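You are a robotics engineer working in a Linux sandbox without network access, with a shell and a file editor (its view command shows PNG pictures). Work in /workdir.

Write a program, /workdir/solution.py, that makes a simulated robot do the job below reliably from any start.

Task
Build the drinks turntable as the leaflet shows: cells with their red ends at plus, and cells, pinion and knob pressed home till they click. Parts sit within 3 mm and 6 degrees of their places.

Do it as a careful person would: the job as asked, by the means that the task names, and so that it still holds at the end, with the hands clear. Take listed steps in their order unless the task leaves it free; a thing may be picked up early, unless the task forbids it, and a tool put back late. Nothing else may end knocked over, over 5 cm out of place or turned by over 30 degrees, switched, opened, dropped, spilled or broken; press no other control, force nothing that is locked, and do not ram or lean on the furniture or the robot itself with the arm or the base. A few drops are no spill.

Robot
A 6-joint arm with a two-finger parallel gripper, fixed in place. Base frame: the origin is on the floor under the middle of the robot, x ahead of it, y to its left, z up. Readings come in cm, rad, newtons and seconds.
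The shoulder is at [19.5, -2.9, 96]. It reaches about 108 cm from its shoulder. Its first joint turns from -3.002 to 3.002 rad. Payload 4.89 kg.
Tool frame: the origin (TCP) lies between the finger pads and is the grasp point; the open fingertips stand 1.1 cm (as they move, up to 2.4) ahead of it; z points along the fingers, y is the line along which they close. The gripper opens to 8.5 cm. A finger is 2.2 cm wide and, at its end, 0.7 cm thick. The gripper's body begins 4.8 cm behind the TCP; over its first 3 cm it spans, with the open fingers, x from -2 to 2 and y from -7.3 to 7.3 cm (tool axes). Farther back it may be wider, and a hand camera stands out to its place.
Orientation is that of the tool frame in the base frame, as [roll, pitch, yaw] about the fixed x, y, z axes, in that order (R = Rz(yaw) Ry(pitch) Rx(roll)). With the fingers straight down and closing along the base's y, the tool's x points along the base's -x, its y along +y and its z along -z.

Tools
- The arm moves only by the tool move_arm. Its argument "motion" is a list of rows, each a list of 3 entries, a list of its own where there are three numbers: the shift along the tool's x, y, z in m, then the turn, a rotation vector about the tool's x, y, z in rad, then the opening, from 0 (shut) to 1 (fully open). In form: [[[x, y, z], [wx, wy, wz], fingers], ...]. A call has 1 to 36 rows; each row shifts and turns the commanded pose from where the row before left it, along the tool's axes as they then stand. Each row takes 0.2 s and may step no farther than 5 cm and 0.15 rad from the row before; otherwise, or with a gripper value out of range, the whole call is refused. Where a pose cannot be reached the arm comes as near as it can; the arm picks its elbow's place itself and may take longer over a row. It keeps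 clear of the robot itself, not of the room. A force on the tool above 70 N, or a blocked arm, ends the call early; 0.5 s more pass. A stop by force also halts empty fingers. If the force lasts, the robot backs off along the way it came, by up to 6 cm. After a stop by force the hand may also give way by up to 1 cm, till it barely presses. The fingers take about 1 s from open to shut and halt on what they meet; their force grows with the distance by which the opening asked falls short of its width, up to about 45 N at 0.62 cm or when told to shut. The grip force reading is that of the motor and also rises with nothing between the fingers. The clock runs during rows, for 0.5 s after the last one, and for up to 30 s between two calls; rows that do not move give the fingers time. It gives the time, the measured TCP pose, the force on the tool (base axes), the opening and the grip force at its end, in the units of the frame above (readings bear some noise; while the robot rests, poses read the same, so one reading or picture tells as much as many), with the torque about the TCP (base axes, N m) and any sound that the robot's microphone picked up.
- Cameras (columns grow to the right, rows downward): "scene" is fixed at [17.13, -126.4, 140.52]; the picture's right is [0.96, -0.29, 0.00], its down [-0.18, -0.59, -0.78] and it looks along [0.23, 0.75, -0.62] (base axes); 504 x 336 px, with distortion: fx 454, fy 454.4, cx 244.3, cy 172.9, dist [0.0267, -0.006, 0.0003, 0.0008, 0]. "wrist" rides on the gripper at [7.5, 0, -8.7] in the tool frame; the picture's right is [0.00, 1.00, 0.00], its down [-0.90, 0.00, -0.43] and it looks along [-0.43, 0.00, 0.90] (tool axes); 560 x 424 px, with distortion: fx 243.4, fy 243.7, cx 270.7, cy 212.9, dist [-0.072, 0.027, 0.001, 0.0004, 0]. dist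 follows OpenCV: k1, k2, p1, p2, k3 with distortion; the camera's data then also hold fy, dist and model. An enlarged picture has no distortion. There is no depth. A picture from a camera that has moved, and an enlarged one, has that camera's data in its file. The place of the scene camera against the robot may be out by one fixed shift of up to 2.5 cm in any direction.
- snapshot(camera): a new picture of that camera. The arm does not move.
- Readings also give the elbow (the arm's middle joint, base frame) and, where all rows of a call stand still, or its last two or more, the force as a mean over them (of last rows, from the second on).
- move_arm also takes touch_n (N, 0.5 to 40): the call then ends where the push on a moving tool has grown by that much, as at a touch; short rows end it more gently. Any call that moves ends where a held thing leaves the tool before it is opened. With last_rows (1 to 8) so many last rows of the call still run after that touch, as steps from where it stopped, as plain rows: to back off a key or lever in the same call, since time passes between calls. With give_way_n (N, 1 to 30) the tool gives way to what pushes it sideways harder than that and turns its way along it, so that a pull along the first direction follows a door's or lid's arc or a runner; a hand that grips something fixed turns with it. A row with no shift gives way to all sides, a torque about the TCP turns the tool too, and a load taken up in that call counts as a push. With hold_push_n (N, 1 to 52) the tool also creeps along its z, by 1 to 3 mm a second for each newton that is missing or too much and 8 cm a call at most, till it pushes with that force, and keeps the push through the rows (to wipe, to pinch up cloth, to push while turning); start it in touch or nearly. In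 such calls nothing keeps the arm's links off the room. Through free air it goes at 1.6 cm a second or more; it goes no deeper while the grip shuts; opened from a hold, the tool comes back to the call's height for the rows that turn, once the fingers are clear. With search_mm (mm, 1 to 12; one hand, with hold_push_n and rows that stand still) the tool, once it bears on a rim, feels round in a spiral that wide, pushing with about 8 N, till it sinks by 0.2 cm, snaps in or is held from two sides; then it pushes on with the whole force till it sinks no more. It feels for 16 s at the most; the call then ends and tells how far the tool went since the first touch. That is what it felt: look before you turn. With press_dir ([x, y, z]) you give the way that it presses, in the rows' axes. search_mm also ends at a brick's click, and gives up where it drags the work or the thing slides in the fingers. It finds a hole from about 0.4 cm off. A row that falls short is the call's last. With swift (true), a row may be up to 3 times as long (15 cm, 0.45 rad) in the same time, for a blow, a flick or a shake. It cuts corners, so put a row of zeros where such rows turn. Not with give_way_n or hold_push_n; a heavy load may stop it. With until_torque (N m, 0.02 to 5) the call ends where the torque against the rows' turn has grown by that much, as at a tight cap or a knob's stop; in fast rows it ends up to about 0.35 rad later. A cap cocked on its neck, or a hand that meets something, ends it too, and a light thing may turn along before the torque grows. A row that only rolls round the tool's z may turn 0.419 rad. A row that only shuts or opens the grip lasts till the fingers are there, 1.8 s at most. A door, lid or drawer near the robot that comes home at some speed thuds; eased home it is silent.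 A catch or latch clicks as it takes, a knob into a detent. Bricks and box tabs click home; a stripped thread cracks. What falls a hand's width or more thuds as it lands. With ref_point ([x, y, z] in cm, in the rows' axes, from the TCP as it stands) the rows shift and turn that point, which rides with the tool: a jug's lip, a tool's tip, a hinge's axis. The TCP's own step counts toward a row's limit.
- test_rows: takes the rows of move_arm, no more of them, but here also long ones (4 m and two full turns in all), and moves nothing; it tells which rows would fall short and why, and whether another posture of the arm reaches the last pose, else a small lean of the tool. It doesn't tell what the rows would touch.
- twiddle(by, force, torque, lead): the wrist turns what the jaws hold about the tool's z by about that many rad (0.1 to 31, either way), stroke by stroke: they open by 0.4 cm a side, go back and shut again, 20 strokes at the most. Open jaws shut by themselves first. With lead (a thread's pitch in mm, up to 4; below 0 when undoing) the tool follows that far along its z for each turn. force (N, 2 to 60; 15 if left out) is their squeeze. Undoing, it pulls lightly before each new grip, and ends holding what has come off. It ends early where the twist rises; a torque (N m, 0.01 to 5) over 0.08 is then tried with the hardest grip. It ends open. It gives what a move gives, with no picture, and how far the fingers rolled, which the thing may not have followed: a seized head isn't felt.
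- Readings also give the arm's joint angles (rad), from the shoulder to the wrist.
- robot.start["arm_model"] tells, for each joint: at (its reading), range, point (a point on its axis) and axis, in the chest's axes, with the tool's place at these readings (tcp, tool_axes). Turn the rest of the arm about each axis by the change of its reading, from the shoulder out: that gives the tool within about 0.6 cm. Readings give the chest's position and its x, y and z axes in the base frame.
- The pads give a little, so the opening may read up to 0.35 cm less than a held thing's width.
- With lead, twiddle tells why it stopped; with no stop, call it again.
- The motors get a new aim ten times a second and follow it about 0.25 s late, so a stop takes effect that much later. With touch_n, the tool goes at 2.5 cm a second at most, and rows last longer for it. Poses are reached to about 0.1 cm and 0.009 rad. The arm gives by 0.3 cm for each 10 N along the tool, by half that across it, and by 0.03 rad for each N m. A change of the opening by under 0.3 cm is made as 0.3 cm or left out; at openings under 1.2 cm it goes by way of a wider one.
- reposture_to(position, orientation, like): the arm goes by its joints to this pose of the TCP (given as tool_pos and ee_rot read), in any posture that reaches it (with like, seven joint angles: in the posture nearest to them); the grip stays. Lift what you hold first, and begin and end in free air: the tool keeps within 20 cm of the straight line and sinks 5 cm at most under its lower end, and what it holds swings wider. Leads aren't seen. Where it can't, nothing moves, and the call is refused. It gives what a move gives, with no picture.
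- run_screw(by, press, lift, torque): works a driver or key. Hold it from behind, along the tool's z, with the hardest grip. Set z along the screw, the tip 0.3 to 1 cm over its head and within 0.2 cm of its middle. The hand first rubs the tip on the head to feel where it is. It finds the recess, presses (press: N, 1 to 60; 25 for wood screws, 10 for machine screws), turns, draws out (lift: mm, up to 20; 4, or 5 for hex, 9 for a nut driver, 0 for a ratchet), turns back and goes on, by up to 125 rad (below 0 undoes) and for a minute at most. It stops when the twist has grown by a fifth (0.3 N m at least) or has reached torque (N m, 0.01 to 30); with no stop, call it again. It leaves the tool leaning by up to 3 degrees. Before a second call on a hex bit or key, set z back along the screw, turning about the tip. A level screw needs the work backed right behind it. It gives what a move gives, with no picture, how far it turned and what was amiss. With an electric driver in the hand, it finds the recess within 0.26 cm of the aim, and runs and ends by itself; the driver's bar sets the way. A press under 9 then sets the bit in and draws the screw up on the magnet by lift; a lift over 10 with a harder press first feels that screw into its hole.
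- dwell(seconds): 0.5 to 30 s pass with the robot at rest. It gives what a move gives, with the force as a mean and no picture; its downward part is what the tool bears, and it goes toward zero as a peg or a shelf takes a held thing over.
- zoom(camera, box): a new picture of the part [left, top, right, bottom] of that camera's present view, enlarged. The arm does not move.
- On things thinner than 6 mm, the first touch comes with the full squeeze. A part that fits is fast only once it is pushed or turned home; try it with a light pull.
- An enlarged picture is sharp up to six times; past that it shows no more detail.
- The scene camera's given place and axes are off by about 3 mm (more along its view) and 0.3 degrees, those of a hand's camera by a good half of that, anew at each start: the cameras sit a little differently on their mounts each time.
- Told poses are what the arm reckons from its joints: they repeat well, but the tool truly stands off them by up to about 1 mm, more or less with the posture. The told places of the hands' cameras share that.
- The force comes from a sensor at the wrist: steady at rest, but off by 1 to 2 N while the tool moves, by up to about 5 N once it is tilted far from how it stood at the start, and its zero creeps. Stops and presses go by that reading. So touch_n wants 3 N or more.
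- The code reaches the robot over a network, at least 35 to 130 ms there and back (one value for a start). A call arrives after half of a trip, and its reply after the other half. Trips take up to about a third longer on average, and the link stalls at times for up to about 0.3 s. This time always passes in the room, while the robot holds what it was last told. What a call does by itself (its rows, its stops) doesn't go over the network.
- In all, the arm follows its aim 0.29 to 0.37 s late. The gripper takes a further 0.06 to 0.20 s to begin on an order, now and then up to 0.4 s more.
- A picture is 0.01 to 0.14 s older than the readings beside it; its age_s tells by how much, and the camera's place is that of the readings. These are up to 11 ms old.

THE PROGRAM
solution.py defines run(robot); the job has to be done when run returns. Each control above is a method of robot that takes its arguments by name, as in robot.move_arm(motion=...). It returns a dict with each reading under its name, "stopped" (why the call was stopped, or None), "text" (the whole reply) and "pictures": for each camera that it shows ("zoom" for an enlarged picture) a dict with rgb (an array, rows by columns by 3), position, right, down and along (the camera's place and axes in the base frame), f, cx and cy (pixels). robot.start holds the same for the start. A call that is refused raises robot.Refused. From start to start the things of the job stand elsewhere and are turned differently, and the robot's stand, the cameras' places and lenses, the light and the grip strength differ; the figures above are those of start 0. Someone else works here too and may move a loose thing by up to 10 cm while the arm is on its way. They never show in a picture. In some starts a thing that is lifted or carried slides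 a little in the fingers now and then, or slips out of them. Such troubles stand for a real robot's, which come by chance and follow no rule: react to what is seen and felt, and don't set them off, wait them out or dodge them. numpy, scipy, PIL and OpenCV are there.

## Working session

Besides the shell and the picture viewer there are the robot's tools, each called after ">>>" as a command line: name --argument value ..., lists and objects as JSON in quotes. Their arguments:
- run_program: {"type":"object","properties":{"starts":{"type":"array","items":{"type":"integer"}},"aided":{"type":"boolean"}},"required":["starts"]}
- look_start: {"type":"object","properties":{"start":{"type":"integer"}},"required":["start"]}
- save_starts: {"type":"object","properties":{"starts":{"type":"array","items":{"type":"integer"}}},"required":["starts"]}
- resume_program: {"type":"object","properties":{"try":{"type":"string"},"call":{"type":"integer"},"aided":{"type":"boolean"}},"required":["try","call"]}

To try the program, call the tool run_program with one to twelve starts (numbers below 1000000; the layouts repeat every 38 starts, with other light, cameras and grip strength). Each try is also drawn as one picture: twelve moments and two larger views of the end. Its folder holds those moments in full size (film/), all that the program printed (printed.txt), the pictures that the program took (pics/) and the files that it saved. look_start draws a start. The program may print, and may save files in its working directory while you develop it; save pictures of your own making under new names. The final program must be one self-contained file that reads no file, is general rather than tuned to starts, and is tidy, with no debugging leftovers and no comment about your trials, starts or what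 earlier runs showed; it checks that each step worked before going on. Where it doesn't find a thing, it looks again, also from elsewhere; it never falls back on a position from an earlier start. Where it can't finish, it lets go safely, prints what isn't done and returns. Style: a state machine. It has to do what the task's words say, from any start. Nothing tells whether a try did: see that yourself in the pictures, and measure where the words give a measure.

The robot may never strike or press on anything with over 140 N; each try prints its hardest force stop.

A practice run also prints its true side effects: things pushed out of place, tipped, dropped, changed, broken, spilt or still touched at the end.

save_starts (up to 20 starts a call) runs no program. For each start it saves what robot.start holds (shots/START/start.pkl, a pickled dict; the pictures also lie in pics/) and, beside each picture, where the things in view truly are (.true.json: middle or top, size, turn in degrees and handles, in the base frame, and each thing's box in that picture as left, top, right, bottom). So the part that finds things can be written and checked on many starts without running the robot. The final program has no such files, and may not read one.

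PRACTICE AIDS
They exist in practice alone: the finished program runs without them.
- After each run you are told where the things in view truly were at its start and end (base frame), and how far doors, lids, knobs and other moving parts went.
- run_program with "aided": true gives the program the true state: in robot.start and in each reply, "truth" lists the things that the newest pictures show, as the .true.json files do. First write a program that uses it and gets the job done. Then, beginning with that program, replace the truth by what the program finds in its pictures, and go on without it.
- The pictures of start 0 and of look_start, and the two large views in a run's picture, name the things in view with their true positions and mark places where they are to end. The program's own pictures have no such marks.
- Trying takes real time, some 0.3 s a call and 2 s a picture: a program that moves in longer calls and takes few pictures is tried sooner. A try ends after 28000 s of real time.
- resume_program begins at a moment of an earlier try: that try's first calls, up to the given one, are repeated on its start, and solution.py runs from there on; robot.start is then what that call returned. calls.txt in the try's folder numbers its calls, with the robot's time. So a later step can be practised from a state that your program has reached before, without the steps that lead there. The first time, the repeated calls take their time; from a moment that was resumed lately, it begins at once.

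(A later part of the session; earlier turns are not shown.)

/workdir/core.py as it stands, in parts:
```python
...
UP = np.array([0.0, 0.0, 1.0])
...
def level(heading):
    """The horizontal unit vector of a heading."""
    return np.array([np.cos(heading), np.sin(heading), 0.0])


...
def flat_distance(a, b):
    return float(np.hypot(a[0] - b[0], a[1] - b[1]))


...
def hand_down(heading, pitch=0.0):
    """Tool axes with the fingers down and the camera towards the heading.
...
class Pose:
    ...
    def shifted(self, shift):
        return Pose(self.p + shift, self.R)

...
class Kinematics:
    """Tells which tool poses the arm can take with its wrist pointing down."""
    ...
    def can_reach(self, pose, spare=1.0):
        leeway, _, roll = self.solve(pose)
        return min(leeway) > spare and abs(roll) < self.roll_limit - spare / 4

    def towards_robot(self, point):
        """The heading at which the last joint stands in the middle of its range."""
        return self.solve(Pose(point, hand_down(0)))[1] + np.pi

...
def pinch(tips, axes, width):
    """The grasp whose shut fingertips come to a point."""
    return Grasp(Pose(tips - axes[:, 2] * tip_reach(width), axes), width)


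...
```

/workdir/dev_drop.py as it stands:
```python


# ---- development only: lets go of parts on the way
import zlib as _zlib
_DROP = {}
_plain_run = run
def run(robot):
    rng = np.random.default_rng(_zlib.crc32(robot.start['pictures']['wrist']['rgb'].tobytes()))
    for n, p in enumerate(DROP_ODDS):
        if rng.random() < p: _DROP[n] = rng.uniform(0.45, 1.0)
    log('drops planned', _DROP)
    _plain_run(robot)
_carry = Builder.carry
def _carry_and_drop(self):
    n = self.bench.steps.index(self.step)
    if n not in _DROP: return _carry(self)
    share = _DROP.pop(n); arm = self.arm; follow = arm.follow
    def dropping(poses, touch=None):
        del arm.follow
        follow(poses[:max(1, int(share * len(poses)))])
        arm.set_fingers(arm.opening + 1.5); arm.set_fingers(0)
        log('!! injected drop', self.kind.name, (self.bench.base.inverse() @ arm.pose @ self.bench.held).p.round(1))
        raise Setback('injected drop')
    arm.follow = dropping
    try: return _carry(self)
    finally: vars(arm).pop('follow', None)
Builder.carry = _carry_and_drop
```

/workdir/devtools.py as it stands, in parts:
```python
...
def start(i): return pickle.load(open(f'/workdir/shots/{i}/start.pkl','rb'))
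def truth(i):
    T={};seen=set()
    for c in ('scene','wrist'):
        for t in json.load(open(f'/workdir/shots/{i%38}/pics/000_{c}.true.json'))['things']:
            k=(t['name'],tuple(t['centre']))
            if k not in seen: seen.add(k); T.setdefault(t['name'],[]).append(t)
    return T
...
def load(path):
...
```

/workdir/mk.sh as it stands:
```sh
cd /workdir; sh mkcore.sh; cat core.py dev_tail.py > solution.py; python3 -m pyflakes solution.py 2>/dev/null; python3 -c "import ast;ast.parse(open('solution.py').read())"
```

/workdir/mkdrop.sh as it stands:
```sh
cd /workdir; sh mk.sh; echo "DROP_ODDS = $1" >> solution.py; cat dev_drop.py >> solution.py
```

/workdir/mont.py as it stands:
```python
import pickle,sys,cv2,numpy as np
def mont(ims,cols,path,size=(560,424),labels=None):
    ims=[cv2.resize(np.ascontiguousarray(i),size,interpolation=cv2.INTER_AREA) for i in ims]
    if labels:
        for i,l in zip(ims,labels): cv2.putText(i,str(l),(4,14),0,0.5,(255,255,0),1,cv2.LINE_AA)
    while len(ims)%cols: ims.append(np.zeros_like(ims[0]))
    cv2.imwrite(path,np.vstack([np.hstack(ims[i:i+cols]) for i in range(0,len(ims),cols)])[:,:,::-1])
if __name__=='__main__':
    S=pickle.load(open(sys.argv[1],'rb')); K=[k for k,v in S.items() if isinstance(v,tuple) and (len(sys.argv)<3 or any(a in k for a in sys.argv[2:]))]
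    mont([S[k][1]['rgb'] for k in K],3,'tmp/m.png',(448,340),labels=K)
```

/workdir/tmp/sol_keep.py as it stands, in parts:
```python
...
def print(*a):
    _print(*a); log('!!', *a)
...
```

```bash
cd /workdir && cat src/m_builder.py
```

```text
# ---------------------------------------------------------------- the job

FEELING_FORCE = 6.0
FIRM_FORCE = 14.0
GRIPPED_FORCE = 25.0
PRESSING_FORCE = 55.0
MOST_SETBACKS = 24
MOST_BUMPS = 4


class State(enum.Enum):
    FIND_BASE = enum.auto()
    CALIBRATE = enum.auto()
    SURVEY = enum.auto()
    FIND_PART = enum.auto()
    INSPECT = enum.auto()
    GRASP = enum.auto()
    CARRY = enum.auto()
    INSERT = enum.auto()
    PRESS = enum.auto()
    CHECK = enum.auto()
    SET_DOWN = enum.auto()
    RECOVER = enum.auto()
    GIVE_UP = enum.auto()
    FINISH = enum.auto()
    DONE = enum.auto()


class Builder:
    """The state machine. Each state is a method that returns the next state.

    A Setback, or a call that the robot refuses, leads to RECOVER from any state.
    """

    def __init__(self, robot):
        self.robot = robot
        self.arm = Arm(robot)
        self.bench = Bench()
        self.pilot = Pilot(self.arm, Eyes(robot, self.arm), self.bench)
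        self.lookout = Lookout(robot, self.pilot)
        self.calibrated = False
        self.inspected = False
        self.surveys = 0
        self.grip = None
        self.fit_to_seat = False

    def run(self):
        state = State.FIND_BASE
        while state is not State.DONE:
            log('state', state.name)
            try:
                state = getattr(self, state.name.lower())()
            except (Setback, self.robot.Refused) as trouble:
                state = self.retry(State.RECOVER, trouble)
        missing = [step.kind.name for step in self.bench.steps if step.seen is None]
        print('Not fitted: ' + ', '.join(missing) if missing else 'The turntable is built.')

    def retry(self, state, why):
        """Counts a setback and gives the state in which to try again, unless there have been too many."""
        print(f'{self.kind.name}: {why}')
        self.step.setbacks += 1
        if self.arm.bumps > MOST_BUMPS:
            self.step.setbacks = max(self.step.setbacks, MOST_SETBACKS + 1)
        if self.step.setbacks <= MOST_SETBACKS:
            return state
        return State.GIVE_UP if self.step.setbacks <= MOST_SETBACKS + 3 else State.DONE

    @property
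    def step(self):
        """The first step of the leaflet that is not done."""
        return next((step for step in self.bench.steps if step.seen is None), self.bench.steps[-1])

    @property
    def kind(self):
        return self.step.kind

    @property
    def seat(self):
        return self.bench.base @ self.step.seat

    # ------------------------------------------------------------ finding

    def find_base(self):
        if not self.lookout.find_base():
            return self.retry(State.FIND_BASE, 'the base is nowhere to be seen')
        return State.CHECK if self.calibrated else State.CALIBRATE

    def calibrate(self):
        self.calibrated = self.lookout.calibrate()
        return State.SURVEY if self.calibrated else self.retry(State.FIND_BASE, 'the views of the base disagree')

    def survey(self):
        self.surveys += 1
        self.lookout.survey(self.surveys - 1)
        return State.FIND_PART

    def find_part(self):
        bench, swivel = self.bench, (0, 1.2, -1.2)[self.step.setbacks // 2 % 3]
        for _ in range(8):
            spot = bench.next_spot(self.kind)
            if spot is None:
                break
            bench.tried.append(spot)
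            likely = spot.score > 0.6
            if not bench.is_surveyed(spot.middle):
                self.lookout.look_round(spot.middle, swivel / 2)
                bench.tried.remove(spot)
            elif self.lookout.identify(spot, swivel):
                bench.tried.remove(spot)
                deck_shows = not bench.on_base(bench.target.middle, PLATTER_SHAPE.radius - 1)
                return State.INSPECT if self.kind is PLATTER and deck_shows else State.GRASP
            elif likely:
                self.lookout.look_round(spot.middle, swivel / 2)
        return self.retry(State.SURVEY, 'it is not where it was looked for')

    def inspect(self):
        """Looks at all the fitted parts once more before the platter covers them."""
        steps = self.bench.fitted
        pictures = self.lookout.seat_views(steps)
        if pictures is None:
            return self.retry(State.FIND_BASE, 'the base is not where it was')
        for step, views in zip(steps, pictures):
            pose = pose_at_seat(step, views)
            if pose is None or not step.fits(pose):
                step.seen, step.clicked = None, False
        self.inspected = self.kind is PLATTER
        return State.GRASP if self.inspected else self.retry(State.CHECK, 'it has left its seat')

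    # ------------------------------------------------------------ fitting

    def grasp(self):
        arm, bench, kind = self.arm, self.bench, self.kind
        grasp = self.pilot.grasp_for_seat(self.seat) if kind is not PLATTER or self.inspected else None
        self.fit_to_seat, self.inspected = grasp is not None, False
        self.grip = grasp = grasp or self.pilot.grasp_for_table()
        if grasp is None:
            bench.tried.append(bench.target)
            return self.retry(State.FIND_PART, 'there is no room or reach to take it')
        arm.width = grasp.opening
        self.pilot.travel(grasp.tool.shifted(3 * UP))
        rough = bench.target.pose
        if not self.lookout.measure_from_above():
            return self.retry(State.FIND_PART, 'it no longer lies where it was seen')
        part = bench.target.pose
        self.take(grasp.tool.turned(swing(rough.axis, part.axis), rough.p).shifted(part.p - rough.p))
        return State.CARRY if self.fit_to_seat else self.retry(State.SET_DOWN, 'it has to be laid down anew')

    def take(self, tool):
        """Feels down to the tool pose, shuts the fingers on the target and lifts it a little."""
        arm, bench, kind = self.arm, self.bench, self.kind
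        on_floor = kind is PLATTER
        arm.close_in(tool, 2.9, 2.0)
        touched = arm.feel_down(arm.pose.p[2] - tool.p[2] + 0.5 * on_floor)
        log('down', touched, (arm.pose.p - tool.p).round(2))
        if touched and arm.pose.p[2] > tool.p[2] + (0.3 if self.fit_to_seat else 0.55):
            raise Setback('the fingers met something on their way down')
        if touched and not on_floor:
            arm.nudge(0.12 * UP)
        arm.set_fingers(0)
        log('grip', arm.opening, arm.reading['grip_force'])
        if not self.grip.holds(arm.opening):
            raise Setback(f'the fingers shut to {arm.opening:.1f} cm')
        bench.held = kind.held_by(arm.pose, bench.target.pose)
        if not bench.on_base(bench.target.middle, kind.shape.radius):
            bench.free.append((bench.ground(bench.target.middle), kind.shape.size))
        arm.rise(1.5, step=0.3)

    def carry(self):
        if self.kind is PLATTER:
            self.lookout.measure_in_hand()
        for looked_again in (False, True):
            _, place = self.pilot.best_place(self.kind, self.bench.held, self.seat, self.arm.aim)
            if place is None:
                return self.retry(State.SET_DOWN, 'there is no room or reach to seat it as it is held')
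            self.pilot.travel(place.shifted((self.kind.entry + (3.5 if self.kind is KNOB else 1.0)) * UP))
            if self.kind is PLATTER or self.lookout.confirm_base(self.step) or looked_again:
                return State.INSERT
            if not self.lookout.sight_base():
                break
        return self.retry(State.SET_DOWN, 'the base is not where it was')

    def insert(self):
        """Lowers the part by feel; where it is stopped short, tries again a little to the side."""
        arm, bench, step, kind = self.arm, self.bench, self.step, self.kind
        self.lookout.measure_in_hand()
        place = kind.aligned(arm.aim.R, bench.held, self.seat)
        if np.isinf(self.pilot.strain(bench.things(), Hand(kind.width + 0.5), place, 0)):
            return self.retry(State.SET_DOWN, 'it has slid too far in the fingers')
        mate = bench.steps[bench.steps.index(step) - 1]
        if kind.shape.teeth and mate.kind.shape.teeth:
            spin = meshing_turn(kind.shape, place @ bench.held, mate.kind.shape, bench.base @ mate.seen)
            place = place.turned(spin * UP, self.seat.p)
        arm.move(place.shifted((kind.entry + 0.9) * UP), step=1)
        clicks = arm.clicks

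        def limit(gap):
            if gap > kind.catch or not kind.clicks:
                return FEELING_FORCE
            return FIRM_FORCE if arm.clicks > clicks else GRIPPED_FORCE

        for number, shift in enumerate([np.zeros(3)] + [0.13 * level(heading) for heading in headings(5)]):
            spin = 0.05 * number if kind.shape.teeth else 0
            arm.close_in(place.turned(spin * UP, self.seat.p).shifted(shift), kind.entry + 0.75, kind.entry + 0.15)
            log('entry', (arm.pose.p - place.p).round(2), place.axis.round(2))
            gap = arm.push_down(place.p[2], limit)
            log('inserted' if gap < kind.catch else '!! blocked', round(gap, 2), arm.clicks > clicks)
            if gap < kind.catch:
                step.clicked = arm.clicks > clicks
                self.let_go(0.8)
                return State.PRESS if kind.clicks and not step.clicked else State.CHECK
        raise Setback(f'it stops {gap:.1f} cm above its seat')

    def let_go(self, room):
        self.arm.set_fingers(max(self.grip.width + room, 1.3))
        self.bench.note_let_go(self.arm.pose)
        self.arm.rise(3)

    def press(self):
        """Presses the part home with the shut fingertips."""
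        arm, kind = self.arm, self.kind
        height = kind.shape.radius if isinstance(kind, Lying) else kind.shape.top
        tool = self.pilot.best_press(self.seat.p + height * UP)
        if tool is None:
            return self.retry(State.FIND_PART, 'there is no room or reach to press it')
        arm.width = 0
        self.pilot.travel(tool.shifted(2.5 * UP))
        arm.set_fingers(0)
        arm.close_in(tool, 2.0, kind.catch + 0.3)
        clicks = arm.clicks
        gap = arm.push_down(tool.p[2], lambda _: FIRM_FORCE if arm.clicks > clicks else PRESSING_FORCE)
        self.step.clicked = arm.clicks > clicks or abs(gap) < 0.2
        log('pressed', round(gap, 2), arm.clicks > clicks)
        arm.rise(3)
        return State.CHECK

    def check(self):
        """Looks whether the part of this step sits in its seat."""
        bench, step = self.bench, self.step
        pictures = self.lookout.seat_views([step])
        if pictures is None:
            return self.retry(State.FIND_BASE, 'the base is not where it was')
        pose = pose_at_seat(step, pictures[0])
        if pose and step.fits(pose) and (step.clicked or not step.kind.clicks):
            bench.note_fitted(step, pose)
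            return State.FINISH if len(bench.fitted) == len(bench.steps) else State.FIND_PART
        if pose and step.kind.clicks and step.fits(pose, step.kind.catch) and step.setbacks % 4 < 3:
            return self.retry(State.PRESS, 'it has not clicked home')
        step.clicked = False
        return self.retry(State.FIND_PART, 'it is not in its seat')

    # ------------------------------------------------------------ setbacks and the end

    def set_down(self):
        """Lays the held part on the table, to take it afresh."""
        arm, bench = self.arm, self.bench
        rest = self.pilot.best_rest() if self.step.setbacks <= MOST_SETBACKS + 1 else None
        if rest:
            self.pilot.travel(rest.shifted(2.5 * UP))
        log('set down', rest and (rest.p.round(1), rest.axis.round(2)))
        arm.feel_down(arm.pose.p[2] - self.pilot.hand().hang(arm.pose.R) - bench.table + 0.5)
        self.let_go(1.3)
        if self.step.setbacks > MOST_SETBACKS:
            return State.FINISH
        return State.FIND_PART if self.lookout.sight_base() else State.FIND_BASE

    def free_hand(self):
        """Finds out whether the fingers still hold the part, opens them if not, and backs off."""
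        arm, bench = self.arm, self.bench
        arm.set_fingers(arm.width)
        if bench.held is not None and not self.grip.holds(arm.opening):
            bench.note_let_go(arm.pose)
        if bench.held is None:
            arm.set_fingers(max(arm.opening + 0.8, 1.3))
        arm.rise(2 if bench.held else 3.5)

    def recover(self):
        self.free_hand()
        target = self.bench.target
        if self.bench.held is not None:
            again = self.fit_to_seat and self.kind is not PLATTER and self.step.setbacks % 3 > 0
            return State.CARRY if again else State.SET_DOWN
        if not self.calibrated:
            return State.FIND_BASE
        return State.CHECK if target and self.bench.on_base(target.middle) else State.FIND_PART

    def give_up(self):
        self.free_hand()
        return State.FINISH if self.bench.held is None else State.SET_DOWN

    def finish(self):
        self.arm.move(self.arm.aim.at_height(max(self.arm.aim.p[2], self.bench.table + 25)))
        return State.DONE


def run(robot):
    Builder(robot).run()
```

```bash
cd /workdir && cp -r src src_v4 && sed -i 's/rng.uniform(0.45, 1.0)/rng.uniform(0.1, 0.55)/' dev_drop.py && sh mkdrop.sh "[0.4,0.4,0.3,0.3,0.3,0.3,0.3,0.3,0.3,0.3,0.3]" && tail -3 solution.py
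```

```text
    try: return _carry(self)
    finally: vars(arm).pop('follow', None)
Builder.carry = _carry_and_drop
```

>>> run_program --starts '[44,45,46,47,48,49]'

```text
start 44: the program ran to its end; ended at 851 s after 492 calls; force stops 0; side effects: none; picture: runs/032_start44/film.png
truly, at the start (base frame, cm): turntable base middle [51.5, -73.2, 76.4], turned -90.0 degrees; large gear middle [30.3, -46.9, 75.2], turned -101.0 degrees; blue gear middle [29.1, -60.6, 75.0], turned 53.0 degrees; orange roller middle [37.6, -59.1, 75.5], turned -179.0 degrees; orange roller middle [43.0, -59.0, 75.5], turned 1.0 degrees; orange roller middle [48.8, -58.9, 75.5], turned -179.0 degrees; orange roller middle [54.4, -58.9, 75.5], turned -179.0 degrees; turntable platter middle [41.9, -94.8, 75.6], turned -169.0 degrees; brass pinion middle [36.2, -71.1, 75.0], turned 152.0 degrees; speed knob middle [35.8, -78.2, 75.0], turned -83.0 degrees; battery cell middle [33.9, -46.6, 74.7], turned 53.0 degrees; battery cell middle [59.8, -43.1, 74.7], turned 134.0 degrees; carton left front ear middle [31.5, -33.6, 74.1], turned to 0.0 degrees (shut 90.0, open 0.0); carton inner wall middle [41.5, -37.9, 74.1], turned to 0.0 degrees (shut 90.0, open 0.0); carton left side middle [31.4, -24.2, 74.1], turned to 0.0 degrees (shut 90.0, open 0.0); carton wall top middle [41.5, -35.7, 74.1], turned to 0.0 degrees (shut 90.0, open 0.0)
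truly, at the end (base frame, cm): turntable base middle [51.5, -73.2, 76.4], turned -90.0 degrees; large gear middle [30.1, -46.8, 75.2], turned -101.0 degrees; blue gear middle [29.1, -60.6, 75.0], turned 53.0 degrees; orange roller middle [37.6, -59.1, 75.5], turned -179.0 degrees; orange roller middle [43.0, -59.0, 75.5], turned 1.0 degrees; orange roller middle [48.8, -58.9, 75.5], turned -179.0 degrees; orange roller middle [54.4, -58.8, 75.5], turned -179.0 degrees; turntable platter middle [41.9, -94.8, 75.6], turned -169.0 degrees; brass pinion middle [59.3, -89.4, 75.0], turned -151.0 degrees; speed knob middle [35.8, -78.2, 75.0], turned -83.0 degrees; battery cell middle [49.4, -73.2, 77.9], turned -90.0 degrees; battery cell middle [58.8, -73.2, 77.9], turned -90.0 degrees; leaflet middle [77.4, -70.3, 87.3], turned -89.0 degrees; snow drawer middle [55.0, -120.5, 76.6], turned -90.0 degrees; parts board middle [45.8, -55.0, 74.3], turned -89.0 degrees
truly, parts that move: carton left front ear turns from 90 (shut) to 0 (open) degrees: 0 at the start, 0 to 0 on the way, 0 at the end; carton inner wall turns from 90 (shut) to 0 (open) degrees: 0 at the start, 0 to 0 on the way, 0 at the end; carton left side turns from 90 (shut) to 0 (open) degrees: 0 at the start, 0 to 0 on the way, 0 at the end; carton wall top turns from 90 (shut) to 0 (open) degrees: 0 at the start, 0 to 0 on the way, 0 at the end; carton front wall turns from 90 (shut) to 0 (open) degrees: -0 at the start, -0 to -0 on the way, -0 at the end; carton right front ear turns from 90 (shut) to 0 (open) degrees: 0 at the start, 0 to 0 on the way, 0 at the end; carton right side turns from 90 (shut) to 0 (open) degrees: 0 at the start, 0 to 0 on the way, 0 at the end
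cell: it has to be laid down anew
cell: injected drop
pinion: injected drop
pinion: it has to be laid down anew
pinion: there is no room or reach to take it
pinion: it is not where it was looked for
pinion: there is no room or reach to take it
pinion: it is not where it was looked for
pinion: there is no room or reach to take it
pinion: it is not where it was looked for
pinion: there is no room or reach to take it
pinion: it is not where it was looked for
pinion: there is no room or reach to take it
pinion: it is not where it was looked for
pinion: there is no room or reach to take it
pinion: it is not where it was looked for
pinion: there is no room or reach to take it
pinion: it is not where it was looked for
pinion: there is no room or reach to take it
pinion: it is not where it was looked for
pinion: there is no room or reach to take it
pinion: it is not where it was looked for
pinion: there is no room or reach to take it
pinion: it is not where it was looked for
pinion: there is no room or reach to take it
pinion: it is not where it was looked for
pinion: there is no room or reach to take it
Not fitted: pinion, blue gear, large gear, roller, roller, roller, roller, platter, knob

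start 45: the program ran to its end; ended at 740 s after 579 calls; force stops 0; side effects: none; picture: runs/032_start45/film.png
truly, at the start (base frame, cm): turntable base middle [50.4, -71.8, 76.4], turned -96.0 degrees; large gear middle [30.0, -57.0, 75.2], turned 8.0 degrees; blue gear middle [32.9, -67.4, 75.0], turned -127.0 degrees; orange roller middle [42.2, -54.0, 75.5], turned -180.0 degrees; orange roller middle [47.6, -54.0, 75.5], turned 0.0 degrees; orange roller middle [53.4, -54.0, 75.5], turned -180.0 degrees; orange roller middle [59.0, -54.0, 75.5], turned -180.0 degrees; turntable platter middle [42.4, -94.6, 75.6], turned -179.0 degrees; brass pinion middle [35.5, -59.1, 75.0], turned -180.0 degrees; speed knob middle [29.1, -77.3, 75.0], turned -71.0 degrees; battery cell middle [50.9, -41.1, 74.7], turned -13.0 degrees; battery cell middle [59.4, -44.0, 75.2], turned 151.0 degrees; yellow tin middle [59.5, -21.5, 75.3], turned -90.0 degrees; carton right front ear middle [51.5, -28.6, 74.1], turned to 0.0 degrees (shut 90.0, open 0.0); leaflet middle [76.9, -15.5, 87.3], turned -90.0 degrees; carton right side middle [51.6, -19.1, 74.1], turned to 0.0 degrees (shut 90.0, open 0.0)
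truly, at the end (base frame, cm): turntable base middle [50.4, -71.8, 76.4], turned -96.0 degrees; turntable platter middle [52.9, -71.9, 79.4], turned 171.0 degrees; speed knob middle [41.0, -70.9, 77.8], turned -12.0 degrees; leaflet middle [74.8, -79.7, 87.3], turned -89.0 degrees; parts board middle [50.6, -50.0, 74.3], turned -90.0 degrees
truly, parts that move: carton right front ear turns from 90 (shut) to 0 (open) degrees: 0 at the start, 0 to 0 on the way, -0 at the end; carton right side turns from 90 (shut) to 0 (open) degrees: 0 at the start, 0 to 0 on the way, 0 at the end; carton inner wall turns from 90 (shut) to 0 (open) degrees: 0 at the start, 0 to 0 on the way, 0 at the end; carton wall top turns from 90 (shut) to 0 (open) degrees: 0 at the start, 0 to 0 on the way, 0 at the end; carton front wall turns from 90 (shut) to 0 (open) degrees: -0 at the start, -0 to -0 on the way, 0 at the end; carton left front ear turns from 90 (shut) to 0 (open) degrees: 0 at the start, 0 to 0 on the way, 0 at the end
cell: injected drop
The turntable is built.

start 46: the program ran to its end; ended at 802 s after 585 calls; force stops 0; side effects: none; picture: runs/032_start46/film.png
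truly, at the start (base frame, cm): turntable base middle [56.2, -61.6, 76.4], turned -85.0 degrees; large gear middle [32.0, -33.7, 75.2], turned 129.0 degrees; blue gear middle [38.1, -52.4, 75.0], turned 101.0 degrees; orange roller middle [48.7, -44.7, 75.5], turned -175.0 degrees; orange roller middle [54.2, -44.3, 75.5], turned 5.0 degrees; orange roller middle [59.9, -43.8, 75.5], turned -175.0 degrees; orange roller middle [65.5, -43.4, 75.5], turned -175.0 degrees; turntable platter middle [45.4, -85.5, 75.6], turned 121.0 degrees; brass pinion middle [41.6, -46.4, 75.0], turned -41.0 degrees; speed knob middle [38.6, -57.6, 75.0], turned 104.0 degrees; battery cell middle [56.7, -39.4, 75.2], turned 12.0 degrees; battery cell middle [58.4, -25.7, 74.7], turned 5.0 degrees; parts board middle [56.7, -40.1, 74.3], turned -85.0 degrees; carton left front ear middle [36.5, -18.6, 74.1], turned to 0.0 degrees (shut 90.0, open 0.0); carton inner wall middle [46.5, -22.9, 74.1], turned to 0.0 degrees (shut 90.0, open 0.0); carton wall top middle [46.5, -20.7, 74.1], turned to 0.0 degrees (shut 90.0, open 0.0)
truly, at the end (base frame, cm): turntable base middle [56.2, -61.5, 76.4], turned -85.0 degrees; turntable platter middle [58.9, -61.3, 79.4], turned 120.0 degrees; speed knob middle [46.8, -62.4, 77.8], turned 149.0 degrees; parts board middle [56.7, -40.1, 74.3], turned -86.0 degrees; leaflet middle [82.0, -54.7, 87.3], turned -86.0 degrees
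truly, parts that move: carton left front ear turns from 90 (shut) to 0 (open) degrees: 0 at the start, 0 to 0 on the way, 0 at the end; carton inner wall turns from 90 (shut) to 0 (open) degrees: 0 at the start, 0 to 0 on the way, 0 at the end; carton wall top turns from 90 (shut) to 0 (open) degrees: 0 at the start, 0 to 0 on the way, 0 at the end; carton right front ear turns from 90 (shut) to 0 (open) degrees: 0 at the start, 0 to 0 on the way, 0 at the end; carton front wall turns from 90 (shut) to 0 (open) degrees: -0 at the start, -0 to -0 on the way, -0 at the end
cell: injected drop
roller: injected drop
The turntable is built.

start 47: the program ran to its end; ended at 1414 s after 975 calls; force stops 0; side effects: tt roller2 on the floor; picture: runs/032_start47/film.png
truly, at the start (base frame, cm): turntable base middle [79.9, -1.3, 76.4], turned -145.0 degrees; large gear middle [58.5, -7.7, 75.2], turned 60.0 degrees; blue gear middle [47.8, 6.8, 75.0], turned -72.0 degrees; orange roller middle [60.9, 5.8, 75.5], turned -135.0 degrees; orange roller middle [64.8, 9.6, 75.5], turned 45.0 degrees; orange roller middle [68.9, 13.7, 75.5], turned -135.0 degrees; orange roller middle [72.8, 17.7, 75.5], turned -135.0 degrees; turntable platter middle [95.9, -23.4, 75.6], turned -42.0 degrees; brass pinion middle [63.7, -5.0, 75.0], turned -64.0 degrees; speed knob middle [66.0, -17.3, 75.0], turned -60.0 degrees; battery cell middle [54.8, 18.9, 74.7], turned -67.0 degrees; battery cell middle [62.5, 21.5, 75.2], turned -102.0 degrees; parts board middle [64.0, 14.5, 74.3], turned -45.0 degrees; carton inner wall middle [45.6, 20.2, 74.1], turned to 0.0 degrees (shut 90.0, open 0.0); carton wall top middle [44.0, 21.8, 74.1], turned to 0.0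 degrees (shut 90.0, open 0.0); carton right front ear middle [49.6, 30.4, 74.1], turned to 0.0 degrees (shut 90.0, open 0.0)
truly, at the end (base frame, cm): turntable base middle [79.9, -1.3, 76.4], turned -145.0 degrees; large gear middle [81.4, -3.4, 78.0], turned 100.0 degrees; blue gear middle [78.5, -5.4, 77.8], turned 16.0 degrees; orange roller middle [82.6, 3.3, 78.4], turned 170.0 degrees; orange roller middle [80.2, -10.1, 78.4], turned 170.0 degrees; orange roller middle [88.1, -4.5, 78.4], turned -100.0 degrees; turntable platter middle [95.9, -23.4, 75.6], turned -42.0 degrees; brass pinion middle [76.5, -6.8, 77.8], turned -23.0 degrees; speed knob middle [66.0, -17.3, 75.0], turned -60.0 degrees; battery cell middle [78.7, 0.5, 77.9], turned -145.0 degrees; battery cell middle [84.1, -7.2, 77.9], turned -145.0 degrees; parts board middle [64.0, 14.5, 74.3], turned -45.0 degrees; carton inner wall middle [45.6, 20.2, 74.1], turned to 0.0 degrees (shut 90.0, open 0.0); carton wall top middle [44.0, 21.8, 74.1], turned to 0.0 degrees (shut 90.0, open 0.0); carton left front ear middle [35.4, 16.2, 74.1], turned to 0.0 degrees (shut 90.0, open 0.0)
truly, parts that move: carton inner wall turns from 90 (shut) to 0 (open) degrees: 0 at the start, 0 to 0 on the way, 0 at the end; carton wall top turns from 90 (shut) to 0 (open) degrees: 0 at the start, 0 to 0 on the way, 0 at the end; carton right front ear turns from 90 (shut) to 0 (open) degrees: 0 at the start, 0 to 0 on the way, 0 at the end; carton front wall turns from 90 (shut) to 0 (open) degrees: -0 at the start, -0 to -0 on the way, -0 at the end; carton left front ear turns from 90 (shut) to 0 (open) degrees: 0 at the start, 0 to 0 on the way, 0 at the end
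pinion: injected drop
blue gear: injected drop
blue gear: it has to be laid down anew
large gear: injected drop
roller: injected drop
roller: injected drop
roller: injected drop
roller: it is not where it was looked for
roller: it is not where it was looked for
roller: it is not where it was looked for
roller: it is not where it was looked for
roller: it is not where it was looked for
roller: it is not where it was looked for
roller: it is not where it was looked for
roller: it is not where it was looked for
roller: it is not where it was looked for
roller: it is not where it was looked for
roller: it is not where it was looked for
roller: it is not where it was looked for
roller: it is not where it was looked for
roller: it is not where it was looked for
roller: it is not where it was looked for
roller: it is not where it was looked for
roller: it is not where it was looked for
roller: it is not where it was looked for
roller: it is not where it was looked for
roller: it is not where it was looked for
roller: it is not where it was looked for
roller: it is not where it was looked for
roller: it is not where it was looked for
roller: it is not where it was looked for
roller: it is not where it was looked for
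Not fitted: roller, platter, knob

start 48: the program ran to its end; ended at 1210 s after 861 calls; force stops 0; side effects: tt roller0 on the floor; picture: runs/032_start48/film.png
truly, at the start (base frame, cm): turntable base middle [52.6, -58.2, 76.4], turned -84.0 degrees; large gear middle [35.3, -65.6, 75.2], turned 2.0 degrees; blue gear middle [27.5, -63.9, 75.0], turned -60.0 degrees; orange roller middle [42.2, -44.0, 75.5], turned -180.0 degrees; orange roller middle [47.6, -44.0, 75.5], turned 0.0 degrees; orange roller middle [53.4, -44.0, 75.5], turned -180.0 degrees; orange roller middle [59.0, -44.0, 75.5], turned -180.0 degrees; turntable platter middle [47.7, -82.2, 75.6], turned -179.0 degrees; brass pinion middle [31.7, -43.7, 75.0], turned 47.0 degrees; speed knob middle [32.1, -73.8, 75.0], turned -50.0 degrees; battery cell middle [39.2, -29.0, 74.7], turned -127.0 degrees; battery cell middle [54.1, -35.4, 75.2], turned 77.0 degrees
truly, at the end (base frame, cm): turntable base middle [52.6, -58.2, 76.4], turned -84.0 degrees; large gear middle [55.2, -57.9, 78.0], turned 0.0 degrees; blue gear middle [55.6, -61.4, 77.8], turned -57.0 degrees; orange roller middle [50.0, -53.7, 78.4], turned -129.0 degrees; orange roller middle [60.5, -62.2, 78.4], turned -129.0 degrees; orange roller middle [59.5, -52.7, 78.4], turned 141.0 degrees; turntable platter middle [47.7, -82.2, 75.6], turned -179.0 degrees; brass pinion middle [55.8, -63.9, 77.8], turned 46.0 degrees; speed knob middle [32.1, -73.8, 75.0], turned -50.0 degrees; battery cell middle [59.9, -57.4, 77.9], turned -84.0 degrees; battery cell middle [50.5, -58.4, 77.9], turned -84.0 degrees; carton inner wall middle [41.5, -22.9, 74.1], turned to 0.0 degrees (shut 90.0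, open 0.0); carton wall top middle [41.5, -20.7, 74.1], turned to 0.0 degrees (shut 90.0, open 0.0); carton front wall middle [41.5, -18.5, 74.1], turned to -0.0 degrees (shut 90.0, open 0.0); carton left front ear middle [31.5, -18.6, 74.1], turned to 0.0 degrees (shut 90.0, open 0.0); carton right front ear middle [51.5, -18.6, 74.1], turned to 0.0 degrees (shut 90.0, open 0.0)
truly, parts that move: carton inner wall turns from 90 (shut) to 0 (open) degrees: 0 at the start, 0 to 0 on the way, 0 at the end; carton wall top turns from 90 (shut) to 0 (open) degrees: 0 at the start, 0 to 0 on the way, 0 at the end; carton right front ear turns from 90 (shut) to 0 (open) degrees: 0 at the start, 0 to 0 on the way, 0 at the end; carton front wall turns from 90 (shut) to 0 (open) degrees: -0 at the start, -0 to -0 on the way, -0 at the end; carton left front ear turns from 90 (shut) to 0 (open) degrees: 0 at the start, 0 to 0 on the way, 0 at the end
cell: injected drop
roller: injected drop
roller: it is not where it was looked for
roller: it is not where it was looked for
roller: it is not where it was looked for
roller: it is not where it was looked for
roller: it is not where it was looked for
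roller: it is not where it was looked for
roller: it is not where it was looked for
roller: it is not where it was looked for
roller: it is not where it was looked for
roller: it is not where it was looked for
roller: it is not where it was looked for
roller: it is not where it was looked for
roller: it is not where it was looked for
roller: it is not where it was looked for
roller: it is not where it was looked for
roller: it is not where it was looked for
roller: it is not where it was looked for
roller: it is not where it was looked for
roller: it is not where it was looked for
roller: it is not where it was looked for
roller: it is not where it was looked for
roller: it is not where it was looked for
roller: it is not where it was looked for
roller: it is not where it was looked for
Not fitted: roller, platter, knob

start 49: the program ran to its end; ended at 929 s after 678 calls; force stops 0; side effects: none; picture: runs/032_start49/film.png
truly, at the start (base frame, cm): turntable base middle [49.0, -59.7, 76.4], turned -87.0 degrees; large gear middle [34.2, -45.7, 75.2], turned 16.0 degrees; blue gear middle [40.7, -44.8, 75.0], turned 101.0 degrees; orange roller middle [47.2, -44.0, 75.5], turned 180.0 degrees; orange roller middle [52.6, -44.0, 75.5], turned 0.0 degrees; orange roller middle [58.4, -44.0, 75.5], turned 180.0 degrees; orange roller middle [64.0, -44.0, 75.5], turned 180.0 degrees; turntable platter middle [57.1, -85.6, 75.6], turned -149.0 degrees; brass pinion middle [33.9, -64.0, 75.0], turned -36.0 degrees; speed knob middle [40.9, -77.4, 75.0], turned -89.0 degrees; battery cell middle [36.1, -36.7, 74.7], turned -8.0 degrees; battery cell middle [52.0, -29.6, 74.7], turned -96.0 degrees; carton inner wall middle [46.5, -22.9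, 74.1], turned to 0.0 degrees (shut 90.0, open 0.0); carton wall top middle [46.5, -20.7, 74.1], turned to 0.0 degrees (shut 90.0, open 0.0); carton front wall middle [46.5, -18.5, 74.1], turned to -0.0 degrees (shut 90.0, open 0.0); carton right front ear middle [56.5, -18.6, 74.1], turned to 0.0 degrees (shut 90.0, open 0.0)
truly, at the end (base frame, cm): turntable base middle [49.0, -59.7, 76.4], turned -87.0 degrees; turntable platter middle [51.6, -59.6, 79.4], turned -124.0 degrees; speed knob middle [39.6, -60.2, 77.8], turned -144.0 degrees; parts board middle [55.5, -40.0, 74.3], turned -90.0 degrees; leaflet middle [81.8, -62.4, 87.3], turned -90.0 degrees
truly, parts that move: carton inner wall turns from 90 (shut) to 0 (open) degrees: 0 at the start, 0 to 0 on the way, 0 at the end; carton wall top turns from 90 (shut) to 0 (open) degrees: 0 at the start, 0 to 0 on the way, 0 at the end; carton front wall turns from 90 (shut) to 0 (open) degrees: -0 at the start, -0 to -0 on the way, -0 at the end; carton right front ear turns from 90 (shut) to 0 (open) degrees: 0 at the start, 0 to 0 on the way, 0 at the end; carton left front ear turns from 90 (shut) to 0 (open) degrees: 0 at the start, 0 to 0 on the way, 0 at the end
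pinion: it no longer lies where it was seen
roller: injected drop
knob: injected drop
knob: it has to be laid down anew
knob: it has to be laid down anew
The turntable is built.
```

```bash
cd /workdir && grep -n -A32 "injected drop pinion" runs/032_start44/log.txt | cut -c1-220 | head -60; for s in 47 48; do grep "injected drop roller" runs/032_start$s/log.txt; done; grep -B2 -A25 "no longer lies" runs/032_start49/log.txt | cut -c1-200 | head -40
```

```text
102: 322.1 !! injected drop pinion [ -1.9 -17.8   1. ]
103- 322.1 !! pinion: injected drop
104- 322.1 state RECOVER
105- 326.4 state FIND_PART
106- 328.6 identify pinion [ 36.3 -71.4  75. ] 0.55 0 [ 36.13 -71.45  73.95] 0.02 222
107- 336.3 round [ 36.3 -71.4  74. ] [([67.3, -70.4], -90), ([67.1, -20.9], -91)] [('platter', 0.73), ('large gear', 0.86), ('large gear', 0.59), ('pinion', 0.78), ('blue gear', 0.74), ('roller', 0.66), ('roller', 0.63),
108- 343.4 identify pinion [ 37.9 -66.9  75. ] 0.82 1 [ 37.69 -66.47  73.79] 0.41 221
109- 347.2 !! odd pinion (array([ 38.35, -66.18,  75.16]), array([-0.38, -0.88, -0.28])) 0.98 335
110- 347.2 state GRASP
111- 347.2 grasp inf None
112- 347.2 grasp 9.3 (array([ 37.6, -66.6,  77.3]), array([ 0.29,  0.02, -0.96]), 3.676)
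113- 354.8 hover [ 38.32 -66.17  75.17] 0.95 [ 38.33 -66.17  75.17] [-0.38  -0.882 -0.28 ] 0.99
114- 362.1 down False [-0.06 -0.02  0.02]
115- 363.8 grip 2.08 48.2
116- 365.9 !! pinion: it has to be laid down anew
117- 365.9 state SET_DOWN
118- 380.2 set down (array([ 58.9, -89.1,  76.5]), array([ 0.65, -0.38, -0.66]))
119- 393.9 marks 1.0 116 [-0.02  0.01 -0.  ]
120- 393.9 state FIND_PART
121- 398.5 identify pinion [ 59.2 -89.2  75. ] 0.87 1 [ 59.3  -89.41  74.03] 0.98 213
122- 398.5 state GRASP
123- 398.5 grasp inf None
124- 398.5 grasp inf None
125- 398.5 !! pinion: there is no room or reach to take it
126- 398.5 state FIND_PART
127- 404.1 identify pinion [ 51.5 -50.   75. ] 0.14 0 [ 50.95 -50.99  74.47] 0.22 222
128- 409.8 identify pinion [ 36.9 -50.1  75. ] 0.17 0 [ 37.04 -49.16  73.99] 0.15 223
129- 409.8 !! pinion: it is not where it was looked for
130- 409.8 state SURVEY
131- 433.6 survey 2 42 [('pinion', 0.87), ('pinion', 0.54), ('blue gear', 0.79), ('large gear', 0.89), ('roller', 0.71), ('roller', 0.67), ('roller', 0.66), ('roller', 0.59), ('platter', 0.77)]
132- 433.6 state FIND_PART
133- 445.8 identify pinion [ 59.3 -88.9  75. ] 0.59 1 [ 59.32 -89.44  74.06] 0.97 214
134- 445.8 state GRASP
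 509.7 !! injected drop roller [  5.5 -10.3   4.3]
 600.4 !! injected drop roller [ -5.  -13.2   4.2]
 678.8 !! injected drop roller [  0.3 -21.2   4.3]
 567.4 !! injected drop roller [-15.2 -11.6   2.2]
 198.8 grasp 0.0 (array([ 33.9, -63.9,  77.4]), array([ 0.,  0., -1.]), 2.7)
 203.0 hover [ 33.92 -63.88  74.01] 0.0 [ 33.92 -63.88  74.01] [0. 0. 1.] 0.45
 203.0 !! pinion: it no longer lies where it was seen
 203.0 state FIND_PART
 205.8 identify pinion [ 33.9 -63.9  75. ] 0.55 0 [ 34.13 -63.69  73.98] 0.0 221
 213.7 round [ 33.9 -63.9  74. ] [([71.7, -62.5], -90), ([71.8, -6.0], -90)] [('platter', 0.81), ('pinion', 0.46), ('large gear', 0.6), ('large gear', 0.5), ('roller', 0.8), ('roller', 0.78), ('blue g
 224.5 round [ 60.  -44.7  74. ] [([71.7, -62.5], -90), ([71.8, -6.0], -91)] [('platter', 0.81), ('pinion', 0.46), ('large gear', 0.82), ('large gear', 0.45), ('knob', 0.71), ('blue gear', 0.79), ('ro
 232.4 identify pinion [ 37.2 -70.4  75. ] 0.3 1 [ 37.64 -70.32  73.96] 0.98 222
 232.4 state GRASP
 232.4 grasp 0.0 (array([ 37.6, -70.3,  77.4]), array([ 0.,  0., -1.]), 2.7)
 236.4 hover [ 37.63 -70.32  73.97] 0.99 [ 37.63 -70.32  73.97] [0. 0. 1.] 1.0
 244.8 down False [-0.   -0.02  0.03]
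 246.5 grip 1.33 46.6
 248.6 state CARRY
 251.7 confirm [0.005 0.028 0.   ] 0.96 90
 251.7 state INSERT
 251.7 in hand [-0.009 -0.017  3.429] [ 0.005 -0.004 -1.   ] was [0.    0.02  3.464] 0.94 126
 259.9 entry [-0.04 -0.03  1.31] [-0.  0. -1.]
 267.6    gap 0.17 [0.3 0.3 2.9] 2
 268.7    gap 0.17 [-0.4  1.5  5.9] 2
 269.8    gap 0.17 [0.8 0.8 9.3] 2
 270.9    gap 0.16 [-1.3  3.6 11.9] 2
 272.1    gap 0.16 [-0.1  2.4 15.1] 2
 273.2    gap 0.15 [-0.3  3.4 18.7] 2
 274.3    gap 0.12 [-1.8  2.6 23.9] 2
 275.4    gap -0.17 [-2.5  2.  22.4] 3
 276.5 inserted -0.17 True
 279.7 state CHECK
```

```bash
cd /workdir && cat > t_tmp.py <<'E'
from core import *
import pickle
s=pickle.load(open('shots/0/start.pkl','rb'))
k=Kinematics(s)
print(k.origin)
for lean in (0,0.1,0.2,0.3,0.5,0.7,0.9):
    for tipz in (75,):
        best=None;near=None
        for r in np.arange(20,130,0.25):
            p=np.r_[k.origin[:2]+r*level(-1.0)[:2],tipz]
            h=k.towards_robot(p)
            ax=hand_down(h,-lean)
            t=pinch(p,ax,1.4).tool
            if k.can_reach(t) and k.can_reach(t.shifted(3*UP),0.6):
                best=r; near=near or r
        print(lean,tipz,near,best)
import glob,json
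rows=[]
for d in sorted(glob.glob('shots/*')):
    s=pickle.load(open(d+'/start.pkl','rb')); k=Kinematics(s)
    T={}
    for f in glob.glob(d+'/pics/*.true.json'):
        J=json.load(open(f))
        for t in (J if isinstance(J,list) else J.get('things',[])):
            T[t['name'] if 'name' in t else str(t)[:20]]=t
    rows.append((d,{n:round(flat_distance(t['middle'],k.origin)) for n,t in T.items() if 'middle' in t and any(w in n for w in ('platter','knob','pinion','gear','base'))}))
for r in rows[:40]: print(r)
E
python3 t_tmp.py 2>&1 | cut -c1-200
```

```text
[ 5.990e+00 -1.000e-02  9.601e+01]
0 75 36.0 91.25
0.1 75 38.75 94.0
0.2 75 41.25 96.5
0.3 75 43.5 99.0
0.5 75 47.5 103.0
0.7 75 50.0 106.0
0.9 75 50.75 107.5
('shots/0', {})
('shots/1', {})
('shots/10', {})
('shots/11', {})
('shots/12', {})
('shots/13', {})
('shots/14', {})
('shots/15', {})
('shots/16', {})
('shots/17', {})
('shots/18', {})
('shots/19', {})
('shots/2', {})
('shots/20', {})
('shots/21', {})
('shots/22', {})
('shots/23', {})
('shots/24', {})
('shots/25', {})
('shots/26', {})
('shots/27', {})
('shots/28', {})
('shots/29', {})
('shots/3', {})
('shots/30', {})
('shots/31', {})
('shots/32', {})
('shots/33', {})
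('shots/34', {})
('shots/35', {})
('shots/36', {})
('shots/37', {})
('shots/4', {})
('shots/5', {})
('shots/6', {})
('shots/7', {})
('shots/8', {})
('shots/9', {})
```

```bash
cd /workdir && sed -n 1,40p devtools.py; ls shots/0/pics; head -c 700 shots/0/pics/*scene.true.json
```

```text
from core import *
import pickle,json
def start(i): return pickle.load(open(f'/workdir/shots/{i}/start.pkl','rb'))
def truth(i):
    T={};seen=set()
    for c in ('scene','wrist'):
        for t in json.load(open(f'/workdir/shots/{i%38}/pics/000_{c}.true.json'))['things']:
            k=(t['name'],tuple(t['centre']))
            if k not in seen: seen.add(k); T.setdefault(t['name'],[]).append(t)
    return T
def truebase(i):
    b=truth(i)['turntable base'][0]; y=np.radians(b['yaw']); B=flat_pose(np.array(b['centre'])+2.6*level(y+np.pi/2),y); B.p[2]=76.8; return B
def overlay(view,pose,outline,k=1,im=None,col=(0,255,0)):
    if im is None: im=cv2.resize(view.rgb,None,fx=k,fy=k,interpolation=cv2.INTER_CUBIC)
    for u in view.project(pose(outline[0])):
        if np.abs(u).max()<5000: cv2.circle(im,(int(((u[0]+.5)*k-.5)*16),int(((u[1]+.5)*k-.5)*16)),10,col,-1,cv2.LINE_AA,4)
    return im

def load(path):
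    def cv(x):
        if isinstance(x,tuple) and x[0]=='View':
            v=View.__new__(View); v.__dict__.update(cv(x[1])); return v
        if isinstance(x,tuple) and x[0]=='Pose': return Pose(x[1],x[2])
        if isinstance(x,dict): return {k:cv(v) for k,v in x.items()}
        if isinstance(x,list): return [cv(v) for v in x]
        return x
    return cv(pickle.load(open(path,'rb')))
from mont import mont
from PIL import Image
def pic(path):
    j=json.load(open(path+'.json')); j['rgb']=np.array(Image.open(path+'.png').convert('RGB')); return View(j)
000_scene.json
000_scene.png
000_scene.true.json
000_wrist.json
000_wrist.png
000_wrist.true.json
{"time_s": 0.0, "things": [{"name": "turntable base", "centre": [50.9, -58.7, 76.4], "size": [18.0, 23.2, 4.9], "yaw": -87.0, "tilt": 0, "foot_top_z": [74.0, 78.9], "box": [249, 165, 355, 230]}, {"name": "large gear", "centre": [32.5, -43.5, 75.2], "size": [4.1, 4.1, 2.5], "yaw": -51.0, "tilt": 0, "foot_top_z": [74.0, 76.5], "box": [195, 169, 214, 185]}, {"name": "blue gear", "centre": [28.0, -56.3, 75.0], "size": [2.7, 2.7, 2.0], "yaw": -25.0, "tilt": 0, "foot_top_z": [74.0, 76.0], "box": [191, 211, 205, 225]}, {"name": "orange roller", "centre": [42.3, -42.7, 75.5], "size": [2.1, 2.1, 2.6], "yaw": 178.0, "tilt": 90, "foot_top_z": [74.4, 76.7], "box": [238, 160, 248, 170]}, {"name": "orange
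```

```bash
cd /workdir && cat > t_tmp.py <<'E'
from devtools import *
for i in range(38):
    s=start(i); k=Kinematics(s); T=truth(i)
    print(i,{n[:9]:[round(flat_distance(t['centre'],k.origin)) for t in ts] for n,ts in T.items() if any(w in n for w in ('platter','knob','pinion','gear','turntable base','cell','orange roller'))})
E
python3 t_tmp.py 2>&1 | cut -c1-220
```

```text
0 {'turntable': [93], 'large gea': [51], 'blue gear': [60], 'orange ro': [56, 60, 64, 69], 'brass pin': [62], 'speed kno': [68], 'battery c': [52, 57]}
1 {'turntable': [101], 'large gea': [52], 'blue gear': [77], 'orange ro': [60, 63, 67, 71], 'brass pin': [62], 'speed kno': [86], 'battery c': [60, 66]}
2 {'turntable': [89], 'large gea': [49], 'blue gear': [52], 'orange ro': [59, 62, 66, 70], 'brass pin': [61], 'speed kno': [65], 'battery c': [52, 68]}
3 {'turntable': [95], 'large gea': [41], 'blue gear': [49], 'orange ro': [57, 60, 64, 67], 'brass pin': [58], 'speed kno': [59], 'battery c': [45, 55]}
4 {'turntable': [61], 'large gea': [72], 'blue gear': [51], 'orange ro': [71, 75, 80, 85], 'brass pin': [60], 'speed kno': [54], 'battery c': [69, 93]}
5 {'turntable': [84], 'large gea': [38], 'blue gear': [56], 'orange ro': [55, 59, 64, 69], 'brass pin': [47], 'speed kno': [69], 'battery c': [44, 58]}
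6 {'turntable': [101], 'large gea': [53], 'blue gear': [65], 'orange ro': [67, 70, 73, 76], 'brass pin': [77], 'speed kno': [84], 'battery c': [54, 69]}
7 {'turntable': [101], 'large gea': [62], 'blue gear': [73], 'orange ro': [65, 68, 72, 76], 'brass pin': [66], 'speed kno': [81], 'battery c': [61, 69]}
8 {'turntable': [94], 'large gea': [43], 'blue gear': [61], 'orange ro': [62, 65, 69, 74], 'brass pin': [58], 'speed kno': [66], 'battery c': [64, 58]}
9 {'turntable': [93], 'large gea': [53], 'blue gear': [42], 'orange ro': [55, 60, 64, 69], 'brass pin': [58], 'speed kno': [62], 'battery c': [52, 60]}
10 {'turntable': [92], 'large gea': [72], 'blue gear': [67], 'orange ro': [57, 61, 65, 69], 'brass pin': [51], 'speed kno': [78], 'battery c': [44, 60]}
11 {'turntable': [100], 'large gea': [54], 'blue gear': [57], 'orange ro': [60, 64, 68, 73], 'brass pin': [70], 'speed kno': [85], 'battery c': [47, 55]}
12 {'turntable': [84], 'large gea': [38], 'blue gear': [45], 'orange ro': [55, 59, 65, 70], 'brass pin': [61], 'speed kno': [68], 'battery c': [54, 66]}
13 {'turntable': [94], 'large gea': [43], 'blue gear': [64], 'orange ro': [53, 57, 61, 66], 'brass pin': [51], 'speed kno': [76], 'battery c': [57, 52]}
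14 {'turntable': [93], 'large gea': [49], 'blue gear': [70], 'orange ro': [59, 62, 67, 71], 'brass pin': [57], 'speed kno': [75], 'battery c': [60, 70]}
15 {'turntable': [91], 'large gea': [43], 'blue gear': [50], 'orange ro': [51, 55, 60, 64], 'brass pin': [57], 'speed kno': [75], 'battery c': [45, 52]}
16 {'turntable': [95], 'large gea': [62], 'blue gear': [40], 'orange ro': [51, 55, 59, 64], 'brass pin': [51], 'speed kno': [85], 'battery c': [46, 74]}
17 {'turntable': [100], 'large gea': [47], 'blue gear': [69], 'orange ro': [65, 69, 74, 79], 'brass pin': [64], 'speed kno': [80], 'battery c': [58, 82]}
18 {'turntable': [103], 'large gea': [56], 'blue gear': [59], 'orange ro': [62, 65, 69, 72], 'brass pin': [63], 'speed kno': [77], 'battery c': [59, 76]}
19 {'turntable': [100], 'large gea': [56], 'blue gear': [85], 'orange ro': [55, 58, 61, 65], 'brass pin': [63], 'speed kno': [80], 'battery c': [49, 57]}
20 {'turntable': [97], 'large gea': [47], 'blue gear': [62], 'orange ro': [58, 62, 67, 71], 'brass pin': [69], 'speed kno': [76], 'battery c': [53, 69]}
21 {'turntable': [89], 'large gea': [49], 'blue gear': [75], 'orange ro': [58, 63, 68, 73], 'brass pin': [55], 'speed kno': [64], 'battery c': [57, 61]}
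22 {'turntable': [98], 'large gea': [46], 'blue gear': [64], 'orange ro': [58, 61, 65, 69], 'brass pin': [69], 'speed kno': [79], 'battery c': [50, 66]}
23 {'turntable': [92], 'large gea': [51], 'blue gear': [60], 'orange ro': [60, 65, 70, 75], 'brass pin': [55], 'speed kno': [68], 'battery c': [67, 73]}
24 {'turntable': [93], 'large gea': [46], 'blue gear': [62], 'orange ro': [54, 57, 61, 65], 'brass pin': [51], 'speed kno': [73], 'battery c': [55, 70]}
25 {'turntable': [99], 'large gea': [50], 'blue gear': [69], 'orange ro': [63, 67, 72, 76], 'brass pin': [77], 'speed kno': [83], 'battery c': [61, 73]}
26 {'turntable': [99], 'large gea': [63], 'blue gear': [49], 'orange ro': [61, 64, 68, 71], 'brass pin': [77], 'speed kno': [85], 'battery c': [54, 59]}
27 {'turntable': [101], 'large gea': [57], 'blue gear': [62], 'orange ro': [63, 67, 71, 75], 'brass pin': [69], 'speed kno': [74], 'battery c': [62, 80]}
28 {'turntable': [92], 'large gea': [44], 'blue gear': [51], 'orange ro': [60, 63, 67, 71], 'brass pin': [61], 'speed kno': [68], 'battery c': [53, 63]}
29 {'turntable': [91], 'large gea': [44], 'blue gear': [74], 'orange ro': [56, 60, 64, 68], 'brass pin': [69], 'speed kno': [80], 'battery c': [56, 59]}
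30 {'turntable': [92], 'large gea': [45], 'blue gear': [70], 'orange ro': [56, 60, 64, 68], 'brass pin': [56], 'speed kno': [69], 'battery c': [51, 63]}
31 {'turntable': [101], 'large gea': [46], 'blue gear': [64], 'orange ro': [60, 64, 68, 72], 'brass pin': [72], 'speed kno': [81], 'battery c': [55, 58]}
32 {'turntable': [87], 'large gea': [46], 'blue gear': [73], 'orange ro': [54, 58, 62, 66], 'brass pin': [50], 'speed kno': [65], 'battery c': [46, 58]}
33 {'turntable': [99], 'large gea': [49], 'blue gear': [58], 'orange ro': [62, 65, 69, 72], 'brass pin': [60], 'speed kno': [76], 'battery c': [63, 84]}
34 {'turntable': [93], 'large gea': [63], 'blue gear': [49], 'orange ro': [62, 66, 70, 74], 'brass pin': [57], 'speed kno': [75], 'battery c': [54, 66]}
35 {'turntable': [94], 'large gea': [44], 'blue gear': [51], 'orange ro': [57, 62, 67, 73], 'brass pin': [56], 'speed kno': [75], 'battery c': [49, 71]}
36 {'turntable': [98], 'large gea': [53], 'blue gear': [77], 'orange ro': [61, 64, 68, 72], 'brass pin': [65], 'speed kno': [73], 'battery c': [62, 71]}
37 {'turntable': [101], 'large gea': [60], 'blue gear': [82], 'orange ro': [56, 59, 63, 67], 'brass pin': [73], 'speed kno': [72], 'battery c': [50, 55]}
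```

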